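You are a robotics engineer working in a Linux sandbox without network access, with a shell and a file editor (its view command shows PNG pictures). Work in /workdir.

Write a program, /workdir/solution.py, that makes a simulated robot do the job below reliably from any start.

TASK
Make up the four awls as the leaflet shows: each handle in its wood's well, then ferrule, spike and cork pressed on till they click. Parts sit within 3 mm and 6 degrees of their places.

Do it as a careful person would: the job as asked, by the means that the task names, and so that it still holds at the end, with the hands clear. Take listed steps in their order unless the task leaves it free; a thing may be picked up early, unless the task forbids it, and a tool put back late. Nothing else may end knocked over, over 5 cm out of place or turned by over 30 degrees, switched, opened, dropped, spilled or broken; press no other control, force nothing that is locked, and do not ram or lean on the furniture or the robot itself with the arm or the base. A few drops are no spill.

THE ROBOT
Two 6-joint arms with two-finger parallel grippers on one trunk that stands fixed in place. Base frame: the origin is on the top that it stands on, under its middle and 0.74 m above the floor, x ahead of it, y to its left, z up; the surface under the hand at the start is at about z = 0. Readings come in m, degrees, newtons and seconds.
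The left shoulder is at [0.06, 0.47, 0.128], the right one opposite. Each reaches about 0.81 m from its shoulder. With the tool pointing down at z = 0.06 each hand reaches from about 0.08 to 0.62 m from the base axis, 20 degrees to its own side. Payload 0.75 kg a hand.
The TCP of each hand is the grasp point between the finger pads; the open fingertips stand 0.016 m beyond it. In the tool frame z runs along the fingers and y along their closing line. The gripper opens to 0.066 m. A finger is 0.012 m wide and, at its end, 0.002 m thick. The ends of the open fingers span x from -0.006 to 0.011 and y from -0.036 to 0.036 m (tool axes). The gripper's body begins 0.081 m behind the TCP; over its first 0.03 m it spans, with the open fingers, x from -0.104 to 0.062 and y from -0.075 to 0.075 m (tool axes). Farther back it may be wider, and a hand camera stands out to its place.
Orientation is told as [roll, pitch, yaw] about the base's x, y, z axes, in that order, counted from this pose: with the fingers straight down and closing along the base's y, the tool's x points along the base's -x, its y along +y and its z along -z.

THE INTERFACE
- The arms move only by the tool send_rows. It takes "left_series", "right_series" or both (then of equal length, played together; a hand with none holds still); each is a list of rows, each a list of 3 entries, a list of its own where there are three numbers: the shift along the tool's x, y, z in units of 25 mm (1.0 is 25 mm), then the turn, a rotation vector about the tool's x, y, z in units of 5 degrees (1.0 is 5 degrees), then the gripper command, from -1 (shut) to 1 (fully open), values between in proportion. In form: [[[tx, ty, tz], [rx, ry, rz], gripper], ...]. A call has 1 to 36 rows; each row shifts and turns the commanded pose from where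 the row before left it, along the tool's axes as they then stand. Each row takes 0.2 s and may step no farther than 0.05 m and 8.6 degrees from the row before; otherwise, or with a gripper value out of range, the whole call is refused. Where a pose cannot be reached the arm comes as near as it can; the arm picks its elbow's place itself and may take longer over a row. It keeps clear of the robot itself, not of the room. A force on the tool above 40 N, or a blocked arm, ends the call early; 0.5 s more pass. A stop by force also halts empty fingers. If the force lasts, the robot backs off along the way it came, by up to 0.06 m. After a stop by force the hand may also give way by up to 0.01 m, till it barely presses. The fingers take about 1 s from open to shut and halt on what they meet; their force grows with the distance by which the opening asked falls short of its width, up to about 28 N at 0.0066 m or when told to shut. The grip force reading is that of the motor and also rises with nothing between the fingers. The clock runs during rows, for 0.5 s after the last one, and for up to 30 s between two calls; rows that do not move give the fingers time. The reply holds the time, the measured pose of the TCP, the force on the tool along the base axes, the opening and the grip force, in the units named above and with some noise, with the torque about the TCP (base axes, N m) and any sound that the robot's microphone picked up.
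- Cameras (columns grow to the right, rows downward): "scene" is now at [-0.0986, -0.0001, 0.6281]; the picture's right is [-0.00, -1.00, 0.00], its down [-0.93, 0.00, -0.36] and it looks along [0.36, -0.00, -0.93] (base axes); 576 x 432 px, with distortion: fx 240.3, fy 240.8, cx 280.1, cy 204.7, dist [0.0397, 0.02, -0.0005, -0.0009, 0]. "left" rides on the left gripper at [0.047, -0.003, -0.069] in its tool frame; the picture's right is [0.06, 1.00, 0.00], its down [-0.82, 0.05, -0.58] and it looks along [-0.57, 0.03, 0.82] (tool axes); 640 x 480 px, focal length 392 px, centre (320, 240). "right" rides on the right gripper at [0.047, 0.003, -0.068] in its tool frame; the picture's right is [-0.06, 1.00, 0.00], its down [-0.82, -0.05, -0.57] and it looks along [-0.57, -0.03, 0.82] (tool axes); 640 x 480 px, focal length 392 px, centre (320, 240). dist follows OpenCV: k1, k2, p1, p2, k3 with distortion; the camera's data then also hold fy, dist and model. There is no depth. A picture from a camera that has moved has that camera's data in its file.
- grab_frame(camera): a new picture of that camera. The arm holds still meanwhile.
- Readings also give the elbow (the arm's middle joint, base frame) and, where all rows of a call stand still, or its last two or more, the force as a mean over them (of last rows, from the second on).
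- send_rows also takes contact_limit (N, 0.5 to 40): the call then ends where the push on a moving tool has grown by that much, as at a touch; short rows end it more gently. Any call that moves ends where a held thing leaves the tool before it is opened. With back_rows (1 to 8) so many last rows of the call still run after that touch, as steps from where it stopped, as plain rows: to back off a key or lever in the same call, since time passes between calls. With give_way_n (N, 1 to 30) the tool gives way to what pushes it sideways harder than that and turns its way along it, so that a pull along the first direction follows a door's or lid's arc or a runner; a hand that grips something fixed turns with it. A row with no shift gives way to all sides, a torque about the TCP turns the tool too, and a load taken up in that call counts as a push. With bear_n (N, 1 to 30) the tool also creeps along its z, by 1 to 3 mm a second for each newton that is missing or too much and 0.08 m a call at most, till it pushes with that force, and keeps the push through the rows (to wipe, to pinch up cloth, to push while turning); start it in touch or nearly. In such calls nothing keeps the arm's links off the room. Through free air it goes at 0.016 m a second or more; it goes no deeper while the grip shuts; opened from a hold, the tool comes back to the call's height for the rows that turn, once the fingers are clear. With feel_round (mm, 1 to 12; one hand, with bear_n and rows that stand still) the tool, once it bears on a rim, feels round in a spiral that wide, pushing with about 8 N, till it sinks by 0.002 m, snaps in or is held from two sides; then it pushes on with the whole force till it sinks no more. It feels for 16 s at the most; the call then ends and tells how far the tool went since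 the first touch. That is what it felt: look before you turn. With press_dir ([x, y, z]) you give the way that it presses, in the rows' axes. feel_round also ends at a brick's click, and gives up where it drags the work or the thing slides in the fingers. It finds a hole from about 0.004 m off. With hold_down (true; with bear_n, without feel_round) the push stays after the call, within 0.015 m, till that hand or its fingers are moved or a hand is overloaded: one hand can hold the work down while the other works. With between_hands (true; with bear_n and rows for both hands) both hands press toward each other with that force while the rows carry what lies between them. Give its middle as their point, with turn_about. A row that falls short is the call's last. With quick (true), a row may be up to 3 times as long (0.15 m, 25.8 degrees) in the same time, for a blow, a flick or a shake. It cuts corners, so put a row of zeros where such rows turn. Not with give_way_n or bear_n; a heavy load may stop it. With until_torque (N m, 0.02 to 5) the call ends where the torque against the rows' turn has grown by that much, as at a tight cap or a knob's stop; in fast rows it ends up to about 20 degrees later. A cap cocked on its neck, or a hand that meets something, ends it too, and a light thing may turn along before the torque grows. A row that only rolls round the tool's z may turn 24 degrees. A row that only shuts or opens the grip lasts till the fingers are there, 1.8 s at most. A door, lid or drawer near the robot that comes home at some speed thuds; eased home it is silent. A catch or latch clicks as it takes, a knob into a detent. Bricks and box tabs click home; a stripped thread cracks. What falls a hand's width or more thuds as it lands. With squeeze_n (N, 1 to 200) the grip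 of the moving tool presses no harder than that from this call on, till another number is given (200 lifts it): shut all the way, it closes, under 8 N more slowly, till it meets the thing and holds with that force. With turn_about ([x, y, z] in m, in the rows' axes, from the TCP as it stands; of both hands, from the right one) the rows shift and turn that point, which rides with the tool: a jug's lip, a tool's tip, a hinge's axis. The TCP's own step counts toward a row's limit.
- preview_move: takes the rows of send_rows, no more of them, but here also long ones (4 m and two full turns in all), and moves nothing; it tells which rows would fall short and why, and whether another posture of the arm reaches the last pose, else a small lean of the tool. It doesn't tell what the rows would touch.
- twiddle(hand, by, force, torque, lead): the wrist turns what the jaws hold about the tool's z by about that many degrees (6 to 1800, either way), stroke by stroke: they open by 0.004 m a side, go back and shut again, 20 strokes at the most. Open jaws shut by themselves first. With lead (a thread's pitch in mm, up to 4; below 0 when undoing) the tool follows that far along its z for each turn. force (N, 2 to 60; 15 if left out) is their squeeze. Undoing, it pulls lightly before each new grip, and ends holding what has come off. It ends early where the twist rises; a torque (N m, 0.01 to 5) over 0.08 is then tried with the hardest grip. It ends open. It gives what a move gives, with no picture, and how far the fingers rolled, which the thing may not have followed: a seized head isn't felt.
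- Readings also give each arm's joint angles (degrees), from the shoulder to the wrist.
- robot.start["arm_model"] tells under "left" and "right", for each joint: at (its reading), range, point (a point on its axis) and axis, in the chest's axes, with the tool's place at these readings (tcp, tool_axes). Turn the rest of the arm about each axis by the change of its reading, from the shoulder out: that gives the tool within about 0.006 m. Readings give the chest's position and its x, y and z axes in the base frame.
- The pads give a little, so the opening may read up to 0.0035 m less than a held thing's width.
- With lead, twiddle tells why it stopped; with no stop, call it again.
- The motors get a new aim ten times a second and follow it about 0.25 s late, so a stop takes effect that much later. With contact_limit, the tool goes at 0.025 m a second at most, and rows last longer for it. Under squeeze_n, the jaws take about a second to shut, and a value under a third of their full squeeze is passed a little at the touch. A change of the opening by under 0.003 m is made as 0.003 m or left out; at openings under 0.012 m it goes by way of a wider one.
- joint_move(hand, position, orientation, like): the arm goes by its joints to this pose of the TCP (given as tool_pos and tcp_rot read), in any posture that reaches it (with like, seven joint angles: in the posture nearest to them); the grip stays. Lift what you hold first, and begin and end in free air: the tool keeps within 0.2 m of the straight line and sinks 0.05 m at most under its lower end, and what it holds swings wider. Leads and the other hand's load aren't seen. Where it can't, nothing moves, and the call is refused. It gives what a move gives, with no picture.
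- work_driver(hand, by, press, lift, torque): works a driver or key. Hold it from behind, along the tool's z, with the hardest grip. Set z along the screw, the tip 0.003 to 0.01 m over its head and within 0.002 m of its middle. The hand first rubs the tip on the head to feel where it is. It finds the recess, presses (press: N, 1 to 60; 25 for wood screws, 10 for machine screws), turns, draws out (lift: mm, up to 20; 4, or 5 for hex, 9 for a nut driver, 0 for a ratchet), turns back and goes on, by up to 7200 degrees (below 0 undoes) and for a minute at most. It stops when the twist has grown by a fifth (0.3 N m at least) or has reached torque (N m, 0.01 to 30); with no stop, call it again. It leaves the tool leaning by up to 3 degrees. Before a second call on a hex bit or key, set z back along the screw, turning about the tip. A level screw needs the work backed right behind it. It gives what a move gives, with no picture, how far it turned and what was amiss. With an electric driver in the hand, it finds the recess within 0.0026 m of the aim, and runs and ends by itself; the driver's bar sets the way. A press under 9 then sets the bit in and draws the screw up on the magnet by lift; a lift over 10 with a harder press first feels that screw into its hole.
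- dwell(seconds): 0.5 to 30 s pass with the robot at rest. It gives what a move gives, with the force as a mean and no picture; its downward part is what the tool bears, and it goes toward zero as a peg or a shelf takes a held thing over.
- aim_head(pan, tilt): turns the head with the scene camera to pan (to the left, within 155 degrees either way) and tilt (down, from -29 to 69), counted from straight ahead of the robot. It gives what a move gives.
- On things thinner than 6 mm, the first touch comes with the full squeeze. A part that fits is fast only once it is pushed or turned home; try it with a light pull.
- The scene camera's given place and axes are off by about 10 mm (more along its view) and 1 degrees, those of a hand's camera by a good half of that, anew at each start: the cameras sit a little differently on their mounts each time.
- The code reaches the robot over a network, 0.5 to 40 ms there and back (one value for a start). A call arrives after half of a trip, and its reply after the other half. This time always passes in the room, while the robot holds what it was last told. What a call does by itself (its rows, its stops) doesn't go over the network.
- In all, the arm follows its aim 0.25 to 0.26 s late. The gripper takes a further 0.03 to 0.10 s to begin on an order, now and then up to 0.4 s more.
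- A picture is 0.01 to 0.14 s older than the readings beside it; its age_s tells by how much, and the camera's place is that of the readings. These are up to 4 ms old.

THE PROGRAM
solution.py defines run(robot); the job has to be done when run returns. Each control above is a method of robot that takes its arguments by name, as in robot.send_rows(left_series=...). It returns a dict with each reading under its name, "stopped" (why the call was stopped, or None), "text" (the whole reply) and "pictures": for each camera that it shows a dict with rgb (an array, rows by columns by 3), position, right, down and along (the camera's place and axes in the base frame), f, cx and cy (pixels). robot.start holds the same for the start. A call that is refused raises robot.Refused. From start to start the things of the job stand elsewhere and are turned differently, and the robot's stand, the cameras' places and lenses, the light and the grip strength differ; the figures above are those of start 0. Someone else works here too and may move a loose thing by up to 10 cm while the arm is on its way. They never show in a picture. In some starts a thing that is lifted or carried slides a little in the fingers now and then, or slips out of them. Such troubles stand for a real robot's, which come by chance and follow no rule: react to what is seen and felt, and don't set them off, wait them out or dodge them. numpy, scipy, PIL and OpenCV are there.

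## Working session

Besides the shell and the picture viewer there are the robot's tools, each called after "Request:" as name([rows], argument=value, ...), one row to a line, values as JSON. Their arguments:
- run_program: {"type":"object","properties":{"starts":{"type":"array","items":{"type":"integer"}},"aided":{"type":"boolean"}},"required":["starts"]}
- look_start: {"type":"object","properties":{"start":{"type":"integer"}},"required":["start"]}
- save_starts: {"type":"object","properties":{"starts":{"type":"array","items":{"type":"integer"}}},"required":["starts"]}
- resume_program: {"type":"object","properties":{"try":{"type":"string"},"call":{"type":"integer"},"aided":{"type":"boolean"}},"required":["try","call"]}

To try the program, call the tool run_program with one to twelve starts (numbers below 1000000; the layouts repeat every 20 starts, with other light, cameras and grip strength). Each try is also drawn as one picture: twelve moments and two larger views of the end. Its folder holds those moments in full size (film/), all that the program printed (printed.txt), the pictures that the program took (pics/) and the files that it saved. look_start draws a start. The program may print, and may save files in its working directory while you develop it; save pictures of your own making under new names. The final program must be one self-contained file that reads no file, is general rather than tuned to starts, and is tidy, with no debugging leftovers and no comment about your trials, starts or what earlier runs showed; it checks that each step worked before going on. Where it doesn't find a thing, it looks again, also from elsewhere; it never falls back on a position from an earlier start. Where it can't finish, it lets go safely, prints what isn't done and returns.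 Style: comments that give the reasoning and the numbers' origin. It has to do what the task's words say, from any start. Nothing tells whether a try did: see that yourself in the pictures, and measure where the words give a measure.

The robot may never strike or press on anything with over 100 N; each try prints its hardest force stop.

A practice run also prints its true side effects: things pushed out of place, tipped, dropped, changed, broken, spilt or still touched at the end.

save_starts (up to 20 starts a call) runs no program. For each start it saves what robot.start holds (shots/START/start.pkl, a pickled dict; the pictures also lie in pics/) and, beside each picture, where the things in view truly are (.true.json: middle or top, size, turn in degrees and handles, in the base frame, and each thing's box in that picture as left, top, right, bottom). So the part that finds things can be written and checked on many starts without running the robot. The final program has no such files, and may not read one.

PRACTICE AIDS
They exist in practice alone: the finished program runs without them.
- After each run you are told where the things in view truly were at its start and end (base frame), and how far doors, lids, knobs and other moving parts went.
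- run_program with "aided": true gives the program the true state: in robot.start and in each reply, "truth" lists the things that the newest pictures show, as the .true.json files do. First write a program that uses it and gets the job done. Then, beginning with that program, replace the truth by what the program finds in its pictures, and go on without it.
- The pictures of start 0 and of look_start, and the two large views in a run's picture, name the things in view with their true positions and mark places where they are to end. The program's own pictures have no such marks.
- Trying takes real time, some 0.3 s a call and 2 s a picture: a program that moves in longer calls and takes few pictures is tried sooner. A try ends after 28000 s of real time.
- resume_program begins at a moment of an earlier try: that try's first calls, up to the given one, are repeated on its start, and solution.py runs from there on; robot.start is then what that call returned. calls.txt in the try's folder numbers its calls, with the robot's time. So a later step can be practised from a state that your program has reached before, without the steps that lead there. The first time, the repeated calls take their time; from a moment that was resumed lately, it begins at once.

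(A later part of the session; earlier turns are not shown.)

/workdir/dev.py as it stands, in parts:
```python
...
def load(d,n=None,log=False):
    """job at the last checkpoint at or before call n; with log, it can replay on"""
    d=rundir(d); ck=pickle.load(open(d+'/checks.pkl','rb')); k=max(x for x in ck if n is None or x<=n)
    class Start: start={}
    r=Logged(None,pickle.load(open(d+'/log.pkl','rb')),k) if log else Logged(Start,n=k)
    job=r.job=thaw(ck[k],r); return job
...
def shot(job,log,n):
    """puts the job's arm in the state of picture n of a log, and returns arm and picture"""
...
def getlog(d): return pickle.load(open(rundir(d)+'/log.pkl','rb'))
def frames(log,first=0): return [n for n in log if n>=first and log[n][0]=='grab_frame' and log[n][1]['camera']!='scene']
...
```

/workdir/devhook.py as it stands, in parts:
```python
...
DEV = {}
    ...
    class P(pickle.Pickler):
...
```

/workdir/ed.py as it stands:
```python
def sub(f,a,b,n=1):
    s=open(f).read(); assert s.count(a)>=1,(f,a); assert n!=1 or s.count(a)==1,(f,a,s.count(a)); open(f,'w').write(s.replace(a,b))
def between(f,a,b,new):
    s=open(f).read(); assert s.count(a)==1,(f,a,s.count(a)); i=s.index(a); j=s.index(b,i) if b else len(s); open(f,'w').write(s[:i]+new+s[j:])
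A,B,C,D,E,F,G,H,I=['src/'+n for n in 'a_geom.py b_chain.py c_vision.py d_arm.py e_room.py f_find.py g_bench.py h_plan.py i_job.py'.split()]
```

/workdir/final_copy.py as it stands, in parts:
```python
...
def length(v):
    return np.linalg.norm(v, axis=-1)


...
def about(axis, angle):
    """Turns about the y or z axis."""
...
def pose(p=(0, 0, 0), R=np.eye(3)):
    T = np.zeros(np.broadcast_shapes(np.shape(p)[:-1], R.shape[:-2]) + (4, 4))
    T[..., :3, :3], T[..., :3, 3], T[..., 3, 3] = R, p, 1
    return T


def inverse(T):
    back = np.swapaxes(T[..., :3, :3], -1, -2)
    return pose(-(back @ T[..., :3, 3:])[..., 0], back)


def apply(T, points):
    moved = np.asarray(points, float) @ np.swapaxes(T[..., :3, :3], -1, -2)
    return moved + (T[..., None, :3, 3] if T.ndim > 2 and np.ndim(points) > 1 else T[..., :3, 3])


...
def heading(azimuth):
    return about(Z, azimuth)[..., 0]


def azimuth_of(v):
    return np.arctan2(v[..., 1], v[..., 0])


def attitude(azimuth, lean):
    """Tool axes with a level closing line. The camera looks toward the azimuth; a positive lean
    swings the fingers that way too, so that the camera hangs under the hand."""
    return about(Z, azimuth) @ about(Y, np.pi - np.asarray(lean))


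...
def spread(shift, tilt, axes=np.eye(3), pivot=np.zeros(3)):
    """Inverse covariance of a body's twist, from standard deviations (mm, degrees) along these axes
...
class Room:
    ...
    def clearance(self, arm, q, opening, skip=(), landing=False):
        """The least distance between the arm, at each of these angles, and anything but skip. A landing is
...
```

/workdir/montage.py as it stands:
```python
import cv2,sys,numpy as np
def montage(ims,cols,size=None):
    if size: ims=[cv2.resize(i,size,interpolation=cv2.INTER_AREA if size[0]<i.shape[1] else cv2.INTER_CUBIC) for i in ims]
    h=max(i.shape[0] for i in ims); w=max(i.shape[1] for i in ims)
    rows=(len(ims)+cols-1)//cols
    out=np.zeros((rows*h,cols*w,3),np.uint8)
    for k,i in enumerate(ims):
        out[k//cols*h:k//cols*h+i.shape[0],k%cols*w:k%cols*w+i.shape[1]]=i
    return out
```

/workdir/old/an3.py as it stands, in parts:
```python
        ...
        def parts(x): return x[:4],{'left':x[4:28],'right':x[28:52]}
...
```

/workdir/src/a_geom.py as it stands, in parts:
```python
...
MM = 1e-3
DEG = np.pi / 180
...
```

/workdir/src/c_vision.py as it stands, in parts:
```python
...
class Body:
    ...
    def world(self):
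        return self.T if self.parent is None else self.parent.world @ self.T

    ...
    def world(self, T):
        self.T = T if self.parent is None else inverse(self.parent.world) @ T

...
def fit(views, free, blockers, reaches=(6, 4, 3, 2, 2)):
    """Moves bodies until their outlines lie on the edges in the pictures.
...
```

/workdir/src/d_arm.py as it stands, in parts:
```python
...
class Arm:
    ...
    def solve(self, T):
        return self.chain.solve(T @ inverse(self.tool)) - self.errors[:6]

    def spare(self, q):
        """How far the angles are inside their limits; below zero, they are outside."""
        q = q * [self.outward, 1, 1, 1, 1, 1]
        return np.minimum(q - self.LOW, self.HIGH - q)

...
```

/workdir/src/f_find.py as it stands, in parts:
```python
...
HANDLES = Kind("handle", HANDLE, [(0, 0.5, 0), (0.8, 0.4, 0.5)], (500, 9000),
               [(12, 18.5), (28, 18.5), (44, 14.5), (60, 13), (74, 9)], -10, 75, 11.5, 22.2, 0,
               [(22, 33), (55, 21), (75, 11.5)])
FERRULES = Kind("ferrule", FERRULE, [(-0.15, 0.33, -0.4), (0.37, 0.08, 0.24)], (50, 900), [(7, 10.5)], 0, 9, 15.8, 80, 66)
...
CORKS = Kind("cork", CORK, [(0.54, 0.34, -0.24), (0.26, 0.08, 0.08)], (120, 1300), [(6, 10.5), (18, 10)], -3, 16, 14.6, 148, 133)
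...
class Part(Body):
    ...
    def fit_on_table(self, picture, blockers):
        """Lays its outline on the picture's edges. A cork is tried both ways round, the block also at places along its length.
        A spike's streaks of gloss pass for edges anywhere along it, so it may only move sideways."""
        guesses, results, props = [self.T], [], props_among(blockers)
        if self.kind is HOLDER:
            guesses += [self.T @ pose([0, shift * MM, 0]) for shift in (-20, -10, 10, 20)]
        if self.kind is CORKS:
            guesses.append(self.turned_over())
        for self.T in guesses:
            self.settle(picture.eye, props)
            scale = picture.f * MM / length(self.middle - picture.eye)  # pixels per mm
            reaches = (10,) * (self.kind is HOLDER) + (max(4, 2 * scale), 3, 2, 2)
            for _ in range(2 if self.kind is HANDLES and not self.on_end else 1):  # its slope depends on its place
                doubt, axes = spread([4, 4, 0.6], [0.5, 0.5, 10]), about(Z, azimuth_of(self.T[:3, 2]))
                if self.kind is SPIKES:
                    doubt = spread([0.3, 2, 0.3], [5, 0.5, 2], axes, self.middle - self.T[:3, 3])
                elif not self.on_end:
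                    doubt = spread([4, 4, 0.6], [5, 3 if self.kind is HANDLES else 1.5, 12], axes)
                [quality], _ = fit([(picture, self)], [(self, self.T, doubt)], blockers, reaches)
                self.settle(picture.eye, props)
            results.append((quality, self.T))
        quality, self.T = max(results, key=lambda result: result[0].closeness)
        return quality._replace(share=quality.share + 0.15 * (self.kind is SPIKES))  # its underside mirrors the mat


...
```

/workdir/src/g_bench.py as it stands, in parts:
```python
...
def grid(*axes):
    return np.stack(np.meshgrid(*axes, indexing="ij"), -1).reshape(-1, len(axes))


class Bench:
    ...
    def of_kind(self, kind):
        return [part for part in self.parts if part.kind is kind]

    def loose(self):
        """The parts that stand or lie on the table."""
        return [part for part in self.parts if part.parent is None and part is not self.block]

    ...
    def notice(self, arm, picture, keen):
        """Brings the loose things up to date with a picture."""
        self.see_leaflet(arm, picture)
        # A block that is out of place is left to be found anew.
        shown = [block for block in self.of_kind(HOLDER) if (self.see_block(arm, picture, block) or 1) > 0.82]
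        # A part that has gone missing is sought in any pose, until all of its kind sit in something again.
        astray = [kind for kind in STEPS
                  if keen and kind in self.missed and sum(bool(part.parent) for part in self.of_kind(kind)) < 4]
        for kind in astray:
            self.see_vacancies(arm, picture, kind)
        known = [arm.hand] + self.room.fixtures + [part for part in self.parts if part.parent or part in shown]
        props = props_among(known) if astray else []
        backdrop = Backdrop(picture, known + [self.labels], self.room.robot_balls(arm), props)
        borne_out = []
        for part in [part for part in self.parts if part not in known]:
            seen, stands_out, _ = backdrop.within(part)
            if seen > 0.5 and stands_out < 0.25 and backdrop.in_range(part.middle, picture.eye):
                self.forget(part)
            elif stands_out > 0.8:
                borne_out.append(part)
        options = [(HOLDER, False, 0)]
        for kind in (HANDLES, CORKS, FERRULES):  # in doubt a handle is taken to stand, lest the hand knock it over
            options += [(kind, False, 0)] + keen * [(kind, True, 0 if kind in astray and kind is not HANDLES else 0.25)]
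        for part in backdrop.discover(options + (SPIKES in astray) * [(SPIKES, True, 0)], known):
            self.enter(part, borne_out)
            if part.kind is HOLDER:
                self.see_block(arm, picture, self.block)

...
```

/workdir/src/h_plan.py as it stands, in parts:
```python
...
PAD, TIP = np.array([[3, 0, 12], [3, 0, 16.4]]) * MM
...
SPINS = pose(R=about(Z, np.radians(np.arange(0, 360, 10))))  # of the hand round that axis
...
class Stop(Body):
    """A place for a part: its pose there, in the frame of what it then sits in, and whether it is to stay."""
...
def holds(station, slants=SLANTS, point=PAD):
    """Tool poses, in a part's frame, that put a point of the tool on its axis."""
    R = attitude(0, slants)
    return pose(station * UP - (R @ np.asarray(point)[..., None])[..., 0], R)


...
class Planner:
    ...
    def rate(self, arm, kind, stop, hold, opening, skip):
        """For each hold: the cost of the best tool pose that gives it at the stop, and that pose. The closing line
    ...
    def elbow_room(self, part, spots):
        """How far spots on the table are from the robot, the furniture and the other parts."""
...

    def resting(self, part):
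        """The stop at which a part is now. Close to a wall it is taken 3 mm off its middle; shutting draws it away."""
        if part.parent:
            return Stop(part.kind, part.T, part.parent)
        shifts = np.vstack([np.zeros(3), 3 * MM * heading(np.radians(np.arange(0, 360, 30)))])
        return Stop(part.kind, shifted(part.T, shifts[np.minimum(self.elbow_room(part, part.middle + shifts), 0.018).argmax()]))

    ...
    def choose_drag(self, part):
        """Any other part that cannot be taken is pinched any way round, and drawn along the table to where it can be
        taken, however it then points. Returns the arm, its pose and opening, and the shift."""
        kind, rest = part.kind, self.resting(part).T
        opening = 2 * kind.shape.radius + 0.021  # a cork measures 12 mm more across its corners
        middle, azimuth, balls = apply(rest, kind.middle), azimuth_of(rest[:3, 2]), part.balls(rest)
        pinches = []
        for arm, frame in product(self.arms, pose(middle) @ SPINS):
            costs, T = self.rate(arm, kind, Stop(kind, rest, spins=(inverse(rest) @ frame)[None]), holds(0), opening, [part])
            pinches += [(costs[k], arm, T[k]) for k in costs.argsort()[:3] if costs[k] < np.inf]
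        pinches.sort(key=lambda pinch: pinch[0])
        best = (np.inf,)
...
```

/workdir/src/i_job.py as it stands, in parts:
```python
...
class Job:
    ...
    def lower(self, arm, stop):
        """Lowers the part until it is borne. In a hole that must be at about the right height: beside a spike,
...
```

View /workdir/v/m.png

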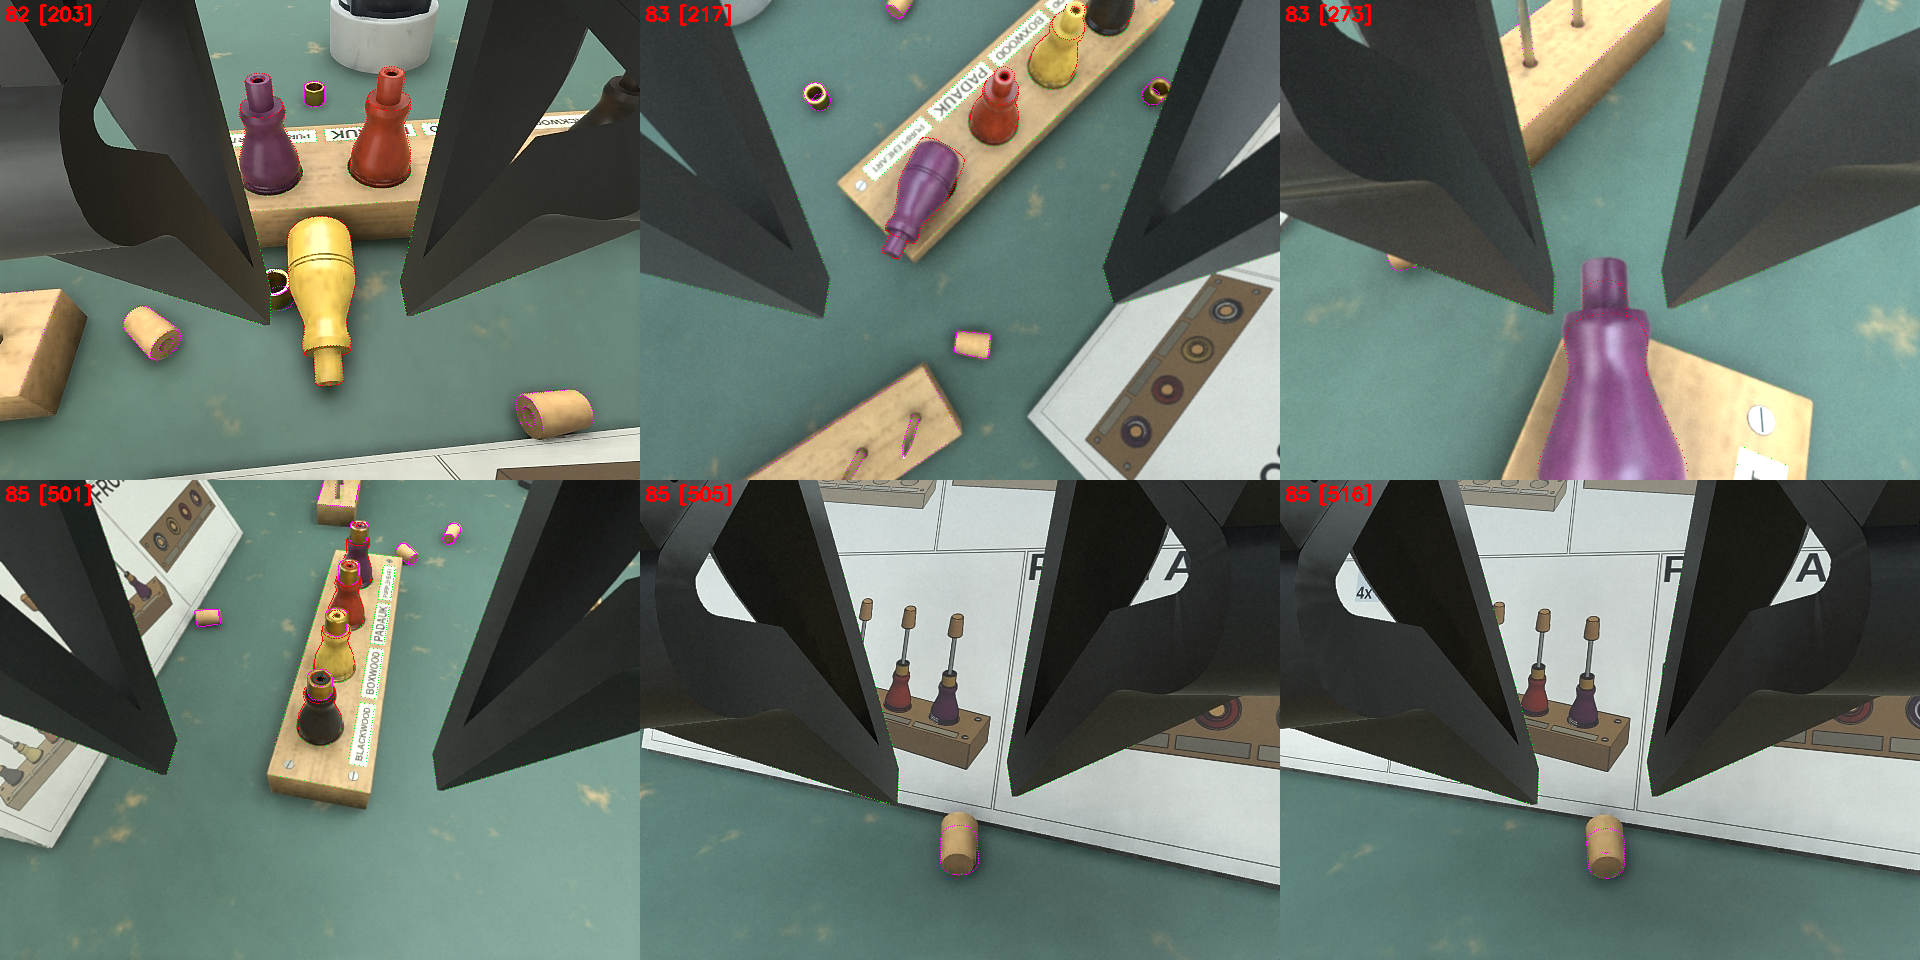

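```bash
cd /workdir && sed -n 141,210p src/c_vision.py; cat > /tmp/r1.py <<'E'
from dev import *
job=load('047_start82',485); b=job.bench; P=job.planner; DEV['robot']=None
c=[p for p in b.of_kind(CORKS) if p.middle[0]>0.33][0]
print(c.middle/MM,c.T[:3,2], b.leaflet.world[:3,3]/MM, azimuth_of(b.leaflet.world[:3,0])/DEG, P.elbow_room(c,c.middle[None])/MM, [ (p.kind.name,(p.middle/MM).round()) for p in b.loose()])
kind,rest=c.kind,P.resting(c).T; print((rest-c.T)[:3,3]/MM)
opening = 2 * kind.shape.radius + 0.021
middle=apply(rest,kind.middle)
for arm, frame in product(b.arms, pose(middle) @ SPINS):
    costs, T = P.rate(arm, kind, Stop(kind, rest, spins=(inverse(rest) @ frame)[None]), holds(0), opening, [c])
    if costs.min()<np.inf: print(arm.side, azimuth_of(frame[:3,0])/DEG, costs.min(), T[costs.argmin()][:3,2], b.room.clearance(arm,arm.solve(T[costs.argmin()][None]),opening,[c],landing=True)/MM)
balls=c.balls(rest)
for distance, bearing in grid((0.02, 0.04), np.radians(np.arange(0, 360, 30))):
    path = np.linspace(0, 1, 9)[:, None] * distance * heading(bearing)
    gaps = (P.elbow_room(c, balls[:, :3] + path[:, None]) - balls[:, 3]).min(1)
    if not (gaps[-1] < 5 * MM or gaps.min() < min(gaps[0], 5 * MM) - 0.5 * MM): print(distance,bearing/DEG,gaps/MM)
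E
./py /tmp/r1.py
```

```text
def rectangle(lo, hi, z, spacing):
    corners = [(lo[0], lo[1], z), (hi[0], lo[1], z), (hi[0], hi[1], z), (lo[0], hi[1], z)]
    return [segment(a, b, max(3, int(np.linalg.norm(np.subtract(a, b)) / spacing)), 0.08, 0.92)
            for a, b in zip(corners, corners[1:] + corners[:1])]


# The rack, measured in pictures. Its origin is on its top, in the middle of the row of wells; x
# points away from the labels.
RACK_HEIGHT = 0.0322
RACK_LO, RACK_HI = np.array([-0.046, -0.1446]), np.array([0.0295, 0.1446])
WELLS = np.array([[0, y, 0] for y in (0.096, 0.032, -0.032, -0.096)])
LABEL_AT, LABEL_HALF = np.array([-0.034, 0]), np.array([0.00653, 0.02903])


def rack_shape():
    edges = [(side, (-1, -0.3, 0)) for side in rectangle(RACK_LO, RACK_HI, 0, 0.005)[:3]]
    for well in WELLS:
        middle = well[:2] + LABEL_AT
        edges += [(side, (0, -0.3, -1)) for side in rectangle(middle - LABEL_HALF, middle + LABEL_HALF, 0.0002, 0.003)]
        edges.append((circle(well, 0.01875, 32), (1, 1, 0.5)))
    return Edged(edges, [Convex(box_corners([*RACK_LO, -RACK_HEIGHT], [*RACK_HI, -0.0005]))])


def finger_shape(opening):
    """Both fingers in the tool's frame. The corners (mm, y from the pad) were triangulated in the
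    hand cameras' pictures: the fingers meet at their tips and spread behind them."""
    near, far, outer = (9.0, 0.04, 16.1), (-0.9, -0.11, 15.8), (9.0, 1.57, 16.1)
    far_back, outer_back = (-18.1, 4.74, -31.0), (15.8, 16.5, -18.0)
    tip = [near, far, outer, (-0.9, 1.6, 15.8), (-25, 6.7, -50), (-25, 28, -50), (22.2, 6.7, -50), (22.2, 30.5, -50)]
    root = box_corners((-27, 8, -81), (24, 45, -42))
    edges, solids = [], []
    for side in (1, -1):
        def place(p):
            return ((np.array(p) + [-1.0, 0, 0.4]) * MM + [0, opening / 2, 0]) * [1, side, 1]
        for a, b, count, lo, hi in ((near, far, 10, 0.1, 0.9), (far, far_back, 30, 0.03, 1), (outer_back, outer, 30, 0, 0.97)):
            points, along = segment(place(a), place(b), count, lo, hi)
            edges.append(((points, along * side), (1, 1, 1)))
        solids += [Convex(place(tip)), Convex(place(root))]
    return Edged(edges, solids)


RACK = rack_shape()
LABELS = Compound([Convex(box_corners([*LABEL_AT - LABEL_HALF, 0], [*LABEL_AT + LABEL_HALF, 0.001]) + well) for well in WELLS])

# The loose block that the spikes stand in, and the leaflet's folded card, measured like the rack.
# The block's origin is under its middle; the leaflet's is in the middle of its front foot.
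BLOCK_HALF, BLOCK_HEIGHT = np.array([0.025, 0.08]), 0.028
BLOCK_HOLES = np.array([[0, y, 0.006] for y in (0.06, 0.02, -0.02, -0.06)])
BLOCK = Edged([(side, (-1, -0.3, 0)) for side in rectangle(-BLOCK_HALF, BLOCK_HALF, BLOCK_HEIGHT - 0.0012, 0.003)],
              [Convex(box_corners([*-BLOCK_HALF, 0], [*BLOCK_HALF, BLOCK_HEIGHT - 0.0016]))])
LEAFLET = Edged([(segment(a, b, count), (-1, 0, 0)) for a, b, count in (((0.02, 0.2, 0.062), (0, 0.2, 0.007), 20),
                                                                        ((0, 0.2, 0.007), (0, -0.2, 0.007), 50),
                                                                        ((0, -0.2, 0.007), (0.02, -0.2, 0.062), 20))],
                [Convex([(x, y, z) for x, z in ((-0.006, 0), (0.0965, 0.28), (0.2, 0)) for y in (-0.22, 0.22)])])
# The window behind the leaflet, and the neighbours' leaflets to either side. The origin is under the
# leaflet's front foot, in line with the rack.
WALLS = Compound([Convex(box_corners(*ends)) for ends in (((0.21, -1, -0.1), (0.6, 1, 1)), ((-0.1, 0.7, 0), (0.3, 1, 0.3)),
                                                          ((-0.1, -1, 0), (0.3, -0.7, 0.3)))])

# The parts' profiles were fitted to their outlines in close pictures. Gloss shifts the edges of metal, so those count less.
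HANDLE = Turned([(0, 0), (12.5, 0), (15.7, 1.6), (16.9, 6), (17, 20), (17, 29), (16.4, 34), (12.8, 44), (10, 53),
                 (10.2, 57), (11.4, 62), (11.1, 64), (10.6, 66, "sharp"), (6.25, 66), (6.25, 79), (5.5, 80), (3.5, 80),
                 (2.65, 79, "sharp"), (2.65, 56), (0, 56)], 30)
FERRULE = Turned([(7.1, 0), (8.05, 0), (8.42, 0.3), (8.42, 13.7), (8.05, 14), (7.1, 14), (6.7, 13.5), (6.6, 0.5)], 15)
SPIKE = Turned([(0, 0), (2, 0), (2.46, 0.5), (2.46, 66), (1.9, 78), (0.4, 92), (0, 92)], 10)
CORK = Turned([(0, 15), (2.7, 15), (2.7, 1.2), (3.8, 0, "sharp"), (8.1, 0, "sharp"), (8.7, 1.2), (7.5, 22.8), (6.9, 24, "sharp"),
               (0, 24)], 15)


# ---------------------------------------------------------------- pictures and fitting
[350.31  11.50   8.12] [-0.08  1.00 -0.05] [358.47  15.91   0.04] 0.8338874009408037 [5.52] [('cork', array([ 298.00, -167.00,    8.00])), ('cork', array([ 234.00, -191.00,    8.00])), ('cork', array([ 214.00, -413.00,    8.00])), ('cork', array([350.00,  12.00,   8.00]))]
[-3.00  0.00  0.00]
0.02 119.99999999999999 [-2.54 -1.40 -0.25  0.89  2.04  3.18  4.32  5.47  6.61]
0.02 150.0 [-2.54 -0.52  1.49  3.51  5.52  7.54  9.55 11.57 13.59]
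0.02 180.0 [-2.54 -0.19  2.15  4.50  6.85  9.20 11.54 13.89 16.24]
0.02 210.0 [-2.54 -0.49  1.56  3.61  5.66  7.71  9.76 11.81 13.86]
0.02 239.99999999999997 [-2.54 -1.34 -0.13  1.07  2.27  3.48  4.68  5.88  7.09]
0.04 119.99999999999999 [-2.54 -0.25  2.04  4.32  6.61  8.90 11.19 13.48 15.76]
0.04 150.0 [-2.54  1.49  5.52  9.55 13.59 17.62 21.65 25.68 29.71]
0.04 180.0 [-2.54  2.15  6.85 11.54 16.24 20.93 25.63 30.32 35.02]
0.04 210.0 [-2.54  1.56  5.66  9.76 13.86 17.96 22.06 26.16 30.26]
0.04 239.99999999999997 [-2.54 -0.13  2.27  4.68  7.09  9.49 11.90 14.31 16.71]
```

```bash
cd /workdir && cat > /tmp/r2.py <<'E'
from dev import *
job=load('047_start82',485); b=job.bench; P=job.planner; DEV['robot']=None
c=[p for p in b.of_kind(CORKS) if p.middle[0]>0.33][0]
kind,rest=c.kind,P.resting(c).T
opening = 2 * kind.shape.radius + 0.021
middle=apply(rest,kind.middle); allparts=list(b.parts); fx=list(b.room.fixtures)
for arm in b.arms:
  for az in range(0,360,30):
    out=[]
    for lean in (-50,-40,-30,-20,-10,0,10,20,30,40,50):
        R=attitude(az*DEG,lean*DEG); T=pose(middle-R@PAD,R); q=arm.solve(T[None])
        if arm.spare(q).min()<0: out.append('     -    '); continue
        b.parts[:]=[]; g1=b.room.clearance(arm,q,opening,landing=True)[0]; b.parts[:]=allparts
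        b.room.fixtures=[]; g2=b.room.clearance(arm,q,opening,[c],landing=True)[0]; b.room.fixtures=fx
        out.append('%4.0f/%4.0f '%(g1/MM,g2/MM))
    if any('/' in o for o in out): print(arm.side[0],'%3d'%az,''.join(out))
E
./py /tmp/r2.py
```

```text
l   0      -         -         -         -     -54/  73  -62/  56  -40/  39  -15/  25    0/  13   -6/  -1  -17/ -26 
l  30 -103/ -14  -95/  12  -75/  37  -68/  49  -69/  40  -62/  38  -40/  35  -18/  34   -7/  15   -8/  -6   -7/ -21 
l  60  -81/ -14  -66/  12  -70/  37  -63/  34  -53/  30  -43/  28  -34/  28  -25/  24      -         -         -    
l  90  -50/ -14  -52/  12  -47/  36  -42/  36  -39/  36  -36/  38  -37/  36      -         -         -         -    
l 150  -19/ -45  -18/ -39   -7/ -28   -6/  -5  -10/  14  -24/  19  -38/  34      -         -         -         -    
l 180  -19/ -36  -18/ -32    0/ -31   -0/ -23  -10/  -4  -27/  12  -45/  36  -61/  56      -         -         -    
l 210  -19/ -26  -18/ -26   -7/ -22   -6/ -15   -9/   4  -23/  19  -37/  37  -52/  41  -68/  42  -90/  26 -105/   8 
l 240      -         -         -     -22/  16  -30/  28  -39/  28  -49/  30  -58/  32  -68/  39  -61/  26  -76/   8 
l 270      -         -         -         -     -37/  36  -36/  38  -38/  36  -41/  36  -45/  36  -50/  26  -47/   8 
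l 300      -         -         -         -     -53/  39  -44/  29  -34/  19  -26/  14  -18/  14      -         -    
l 330      -         -         -         -     -69/  49  -61/  38  -40/  31  -17/  21   -7/  16   -8/   2   -8/ -22 
r   0      -         -         -         -     -54/  73  -62/  56  -40/  39  -15/  25    0/  13   -6/  -1  -17/ -26 
r  30      -         -         -         -         -     -62/  38  -40/  35  -18/  34   -7/  15   -8/  -6   -7/ -21 
r  60      -         -         -         -         -     -43/  28  -34/  28  -25/  24  -17/  17      -         -    
r  90      -         -         -         -         -     -36/  38  -37/  36  -40/  36  -43/  36  -48/  26  -46/   8 
r 120      -         -         -         -     -31/  18  -39/  22  -49/  31  -58/  41  -67/  42  -63/  26  -72/   8 
r 150      -     -18/ -39   -7/ -28   -6/  -5  -10/  14  -24/  19  -38/  34  -53/  50  -67/  42  -89/  26      -    
r 180      -     -18/ -32    0/ -31   -0/ -23  -10/  -4  -27/  12  -45/  36      -         -         -         -    
r 210  -19/ -26  -18/ -26   -7/ -22   -6/ -15   -9/   4  -23/  19      -         -         -         -         -    
r 270  -46/ -14  -50/  10  -45/  28  -41/  36  -37/  36  -36/  38      -         -         -         -         -    
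r 300  -77/ -14  -66/  12  -69/  37  -63/  47  -53/  39  -44/  29  -34/  19      -         -         -         -    
r 330      -     -94/  12  -72/  37  -68/  59  -69/  49  -61/  38  -40/  31  -17/  21   -7/  16   -8/   2      -    
```

```bash
cd /workdir && cat > /tmp/r3.py <<'E'
from ed import *
sub(H,'''    def resting(self, part):
        """The stop at which a part is now. Close to a wall it is taken 3 mm off its middle; shutting draws it away."""
''','''    def resting(self, part, off=3 * MM):
        """The stop at which a part is now. Close to a wall it is taken off its middle; shutting draws it away."""
''')
sub(H,"np.vstack([np.zeros(3), 3 * MM * heading(","np.vstack([np.zeros(3), off * heading(")
sub(H,"kind, rest = part.kind, self.resting(part).T","kind, rest = part.kind, self.resting(part, 6 * MM).T")
sub(F,'''            results.append((quality, self.T))
        quality, self.T = max(results, key=lambda result: result[0].closeness)
''','''            results.append((quality.closeness, quality, self.T))
        # A handle that fits poorly may be propped up, by the rim of a well for instance.
        middle = self.middle
        for slope in np.radians([0, 15, 30, 45] if self.kind is HANDLES and not self.on_end and quality.share < 0.85 else []):
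            self.T = pose(middle, axes @ about(Y, np.pi / 2 - slope)) @ pose(-self.kind.middle)
            doubt = spread(5, [5, 10, 12], axes, middle - self.T[:3, 3])
            [quality], _ = fit([(picture, self)], [(self, self.T, doubt)], blockers, (4 * scale, *reaches))
            results.append((quality.closeness - 0.12, quality, self.T))
        _, quality, self.T = max(results, key=lambda result: result[0])
''')
sub(G,'''        for kind in (HANDLES, CORKS, FERRULES):  # in doubt a handle is taken to stand, lest the hand knock it over
            options += [(kind, False, 0)] + keen * [(kind, True, 0 if kind in astray and kind is not HANDLES else 0.25)]
''','''        for kind in (HANDLES, CORKS, FERRULES):  # in doubt a handle is taken to stand, lest the hand knock it over
            if sum(part.seated for part in self.of_kind(kind)) < 4:
                options += [(kind, False, 0)] + keen * [(kind, True, 0 if kind in astray and kind is not HANDLES else 0.25)]
''')
E
./py /tmp/r3.py; cat > /tmp/r4.py <<'E'
from dev import *
import io,contextlib
job=load('047_start82',485); b=job.bench; P=job.planner; DEV['robot']=None
c=[p for p in b.of_kind(CORKS) if p.middle[0]>0.33][0]
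try: P.choose_drag(c)
except Setback as e: print(e)
# lying handles: fitted slope against the truth
for d in sorted(glob.glob('/workdir/runs/04[57]_start*')):
    log=getlog(d); k=0
    for n in frames(log,80):
        tr=[t for t in log[n][2].get('truth',[]) if 'handle' in t['name'] and 20<t['tilt']<160]
        if not tr: continue
        job=load(d,n); b=job.bench; arm,pic=shot(job,log,n)
        if arm.opening<0.02: continue
        for p in b.loose():
            if p.kind is HANDLES: b.parts.remove(p)
        b.missed.add(HANDLES)
        with contextlib.redirect_stdout(io.StringIO()): b.notice(arm,pic,True)
        for t in tr:
            for p in b.loose():
                if p.kind is HANDLES and p.wood.lower() in t['name']:
                    odd=abs(p.slope/DEG-(90-t['tilt']))>4 or abs(t['tilt']-100)>3
                    k+=1
                    if odd: print(d[-11:],n,p.wood,(apply(p.world,[0,0,0.04])-t['centre'])/MM,'slope %.0f truth %.0f'%(p.slope/DEG,90-t['tilt']),'share %.2f dist %.0f'%(p.dbg[3].share,length(p.middle-pic.eye)/MM),flush=True)
        if k>24: break
    print(d[-11:],k)
E
timeout 570 ./py /tmp/r4.py
```

```text
 drag left 6.05 [ 0.42  0.00 -0.91] [-17.32 -10.00   0.00]
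045_start68 7
045_start69 0
045_start72 173 PURPLEHEART [-1.83 -4.99  0.93] slope 20 truth -10 share 0.76 dist 359
045_start72 17
045_start73 0
045_start75 6
045_start77 0
047_start80 2
047_start81 7
047_start82 5
047_start83 147 PURPLEHEART [-2.91 -2.50 -0.34] slope 10 truth 11 share 0.93 dist 254
047_start83 217 PURPLEHEART [-3.36 -2.26 -2.59] slope 9 truth 11 share 0.92 dist 263
047_start83 229 PURPLEHEART [-3.41 -2.25 -2.60] slope 9 truth 11 share 0.86 dist 262
047_start83 233 PURPLEHEART [-3.08 -2.02 -2.63] slope 10 truth 11 share 0.84 dist 176
047_start83 239 PURPLEHEART [-2.89 -2.63 -0.99] slope 10 truth 11 share 0.90 dist 258
047_start83 248 PURPLEHEART [-3.11  1.15 -6.33] slope 9 truth 11 share 0.86 dist 286
047_start83 268 PURPLEHEART [-2.74 -0.76 -1.71] slope -10 truth 11 share 0.73 dist 276
047_start83 271 PURPLEHEART [-2.41 -3.91 -2.90] slope 11 truth 11 share 0.86 dist 166
047_start83 293 PURPLEHEART [-4.04 -2.25 -3.10] slope 11 truth 13 share 0.93 dist 262
047_start83 319 PURPLEHEART [-3.60 -1.56 -2.90] slope 9 truth 11 share 0.92 dist 260
047_start83 323 PURPLEHEART [-2.94 -0.81 -3.13] slope 10 truth 11 share 0.83 dist 181
047_start83 329 PURPLEHEART [-2.53 -1.42 -1.19] slope 11 truth 11 share 0.83 dist 281
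047_start83 341 PURPLEHEART [-3.60 -1.46 -3.02] slope 9 truth 11 share 0.88 dist 264
047_start83 345 PURPLEHEART [-2.97 -0.83 -3.23] slope 10 truth 11 share 0.84 dist 181
047_start83 557 PURPLEHEART [-3.21 -0.78 -4.61] slope 10 truth 11 share 0.95 dist 250
047_start83 582 PURPLEHEART [-3.54 -1.71 -2.43] slope 10 truth 11 share 0.91 dist 256
047_start83 790 PURPLEHEART [-2.68 -1.54  1.04] slope 9 truth 11 share 0.89 dist 257
047_start83 810 PURPLEHEART [-2.72 -1.54  0.38] slope 11 truth 11 share 0.90 dist 301
047_start83 974 PURPLEHEART [-2.54 -1.95 -1.05] slope 13 truth 11 share 0.92 dist 332
047_start83 1017 PURPLEHEART [-3.16 -1.89 -0.73] slope 10 truth 11 share 0.90 dist 254
047_start83 1049 PURPLEHEART [-3.51 -1.51 -2.63] slope 9 truth 11 share 0.92 dist 264
047_start83 1061 PURPLEHEART [-3.56 -1.49 -2.78] slope 9 truth 11 share 0.91 dist 264
047_start83 1088 PURPLEHEART [-4.42 -1.33 -3.11] slope 9 truth 11 share 0.92 dist 263
047_start83 1098 PURPLEHEART [-2.98 -1.12 -1.71] slope -10 truth 11 share 0.77 dist 275
047_start83 1101 PURPLEHEART [-4.26 -1.18 -2.41] slope 11 truth 11 share 0.91 dist 179
047_start83 25
047_start84 0
047_start85 4
047_start86 4
047_start87 6
```

```bash
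cd /workdir && ls && cat mk.sh && cat mkfinal.sh && cat sb2.sh && wc -l src/* && ls runs 2>/dev/null | tail -5
```

```text
__pycache__
allT.pkl
an.py
band.pkl
calfits.pkl
census.py
cmpf.py
cview.py
dev.py
devhook.py
dips.py
e1.py
e10.py
e11.py
e12.py
e2.py
e3.py
e4.py
e5.py
e6.py
e7.py
e8.py
e9.py
ed.py
final_copy.py
fing.pkl
fingerpics.pkl
head.txt
heard.py
lg.sh
lint.py
map.py
mk.sh
mkfinal.sh
montage.py
old
p1.py
p10.py
p11.py
p2.py
p3.py
p4.py
p5.py
p6.py
p7.py
p8.py
p9.py
pics
plot.py
pv.py
py
pz.py
rackfit.pkl
racks.pkl
runs
sb.sh
sb2.sh
sheet.py
shots
solution.py
src
start0
t_band.py
t_band2.py
t_band3.py
t_band4.py
t_blk.py
t_c16.py
t_click.py
t_cmd.py
t_colour.py
t_det.py
t_f2.py
t_fall.py
t_h.py
t_j.py
t_j2.py
t_j3.py
t_j4.py
t_j5.py
t_label.py
t_p2.py
t_p3.py
t_palm.py
t_plan.py
t_rel.py
t_slide.py
t_surv.py
t_surv2.py
t_surv3.py
t_tilt.py
t_time.py
t_tr.py
t_vac.py
t_wedge.py
t_x.py
tail.txt
top0.py
top1.py
v
vis0.py
#!/bin/bash
cd /workdir && cat src/[a-i]_*.py devhook.py ${1:-e5.py} > solution.py && python -m py_compile solution.py
#!/bin/bash
cd /workdir && cat head.txt src/[a-i]_*.py tail.txt | grep -v '#D$' > solution.py && python -m py_compile solution.py && python lint.py && cp solution.py final_copy.py
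#!/bin/bash
for d in runs/$1_start*; do echo "== ${d#runs/}: $(grep -h "DROPPED\|SETBACK\|Traceback\|Not done\|All four\|no click\|left the tool\|passed its limit\|thud" $d/printed.txt | grep -v "on purpose" | cut -c1-100 | awk '{k=$0; sub(/^\[[0-9]+\] /,"",k); if(k==p){c++} else {if(c)printf "(x%d) ",c+1; c=0; printf "%s; ",$0}; p=k} END{if(c)printf "(x%d)",c+1}' | sed 's/SETBACK //g; s/All four awls are made up.; /OK/')"; done
   102 src/a_geom.py
    42 src/b_chain.py
   422 src/c_vision.py
   278 src/d_arm.py
   130 src/e_room.py
   393 src/f_find.py
   383 src/g_bench.py
   286 src/h_plan.py
   369 src/i_job.py
  2405 total
047_start83
047_start84
047_start85
047_start86
047_start87
```

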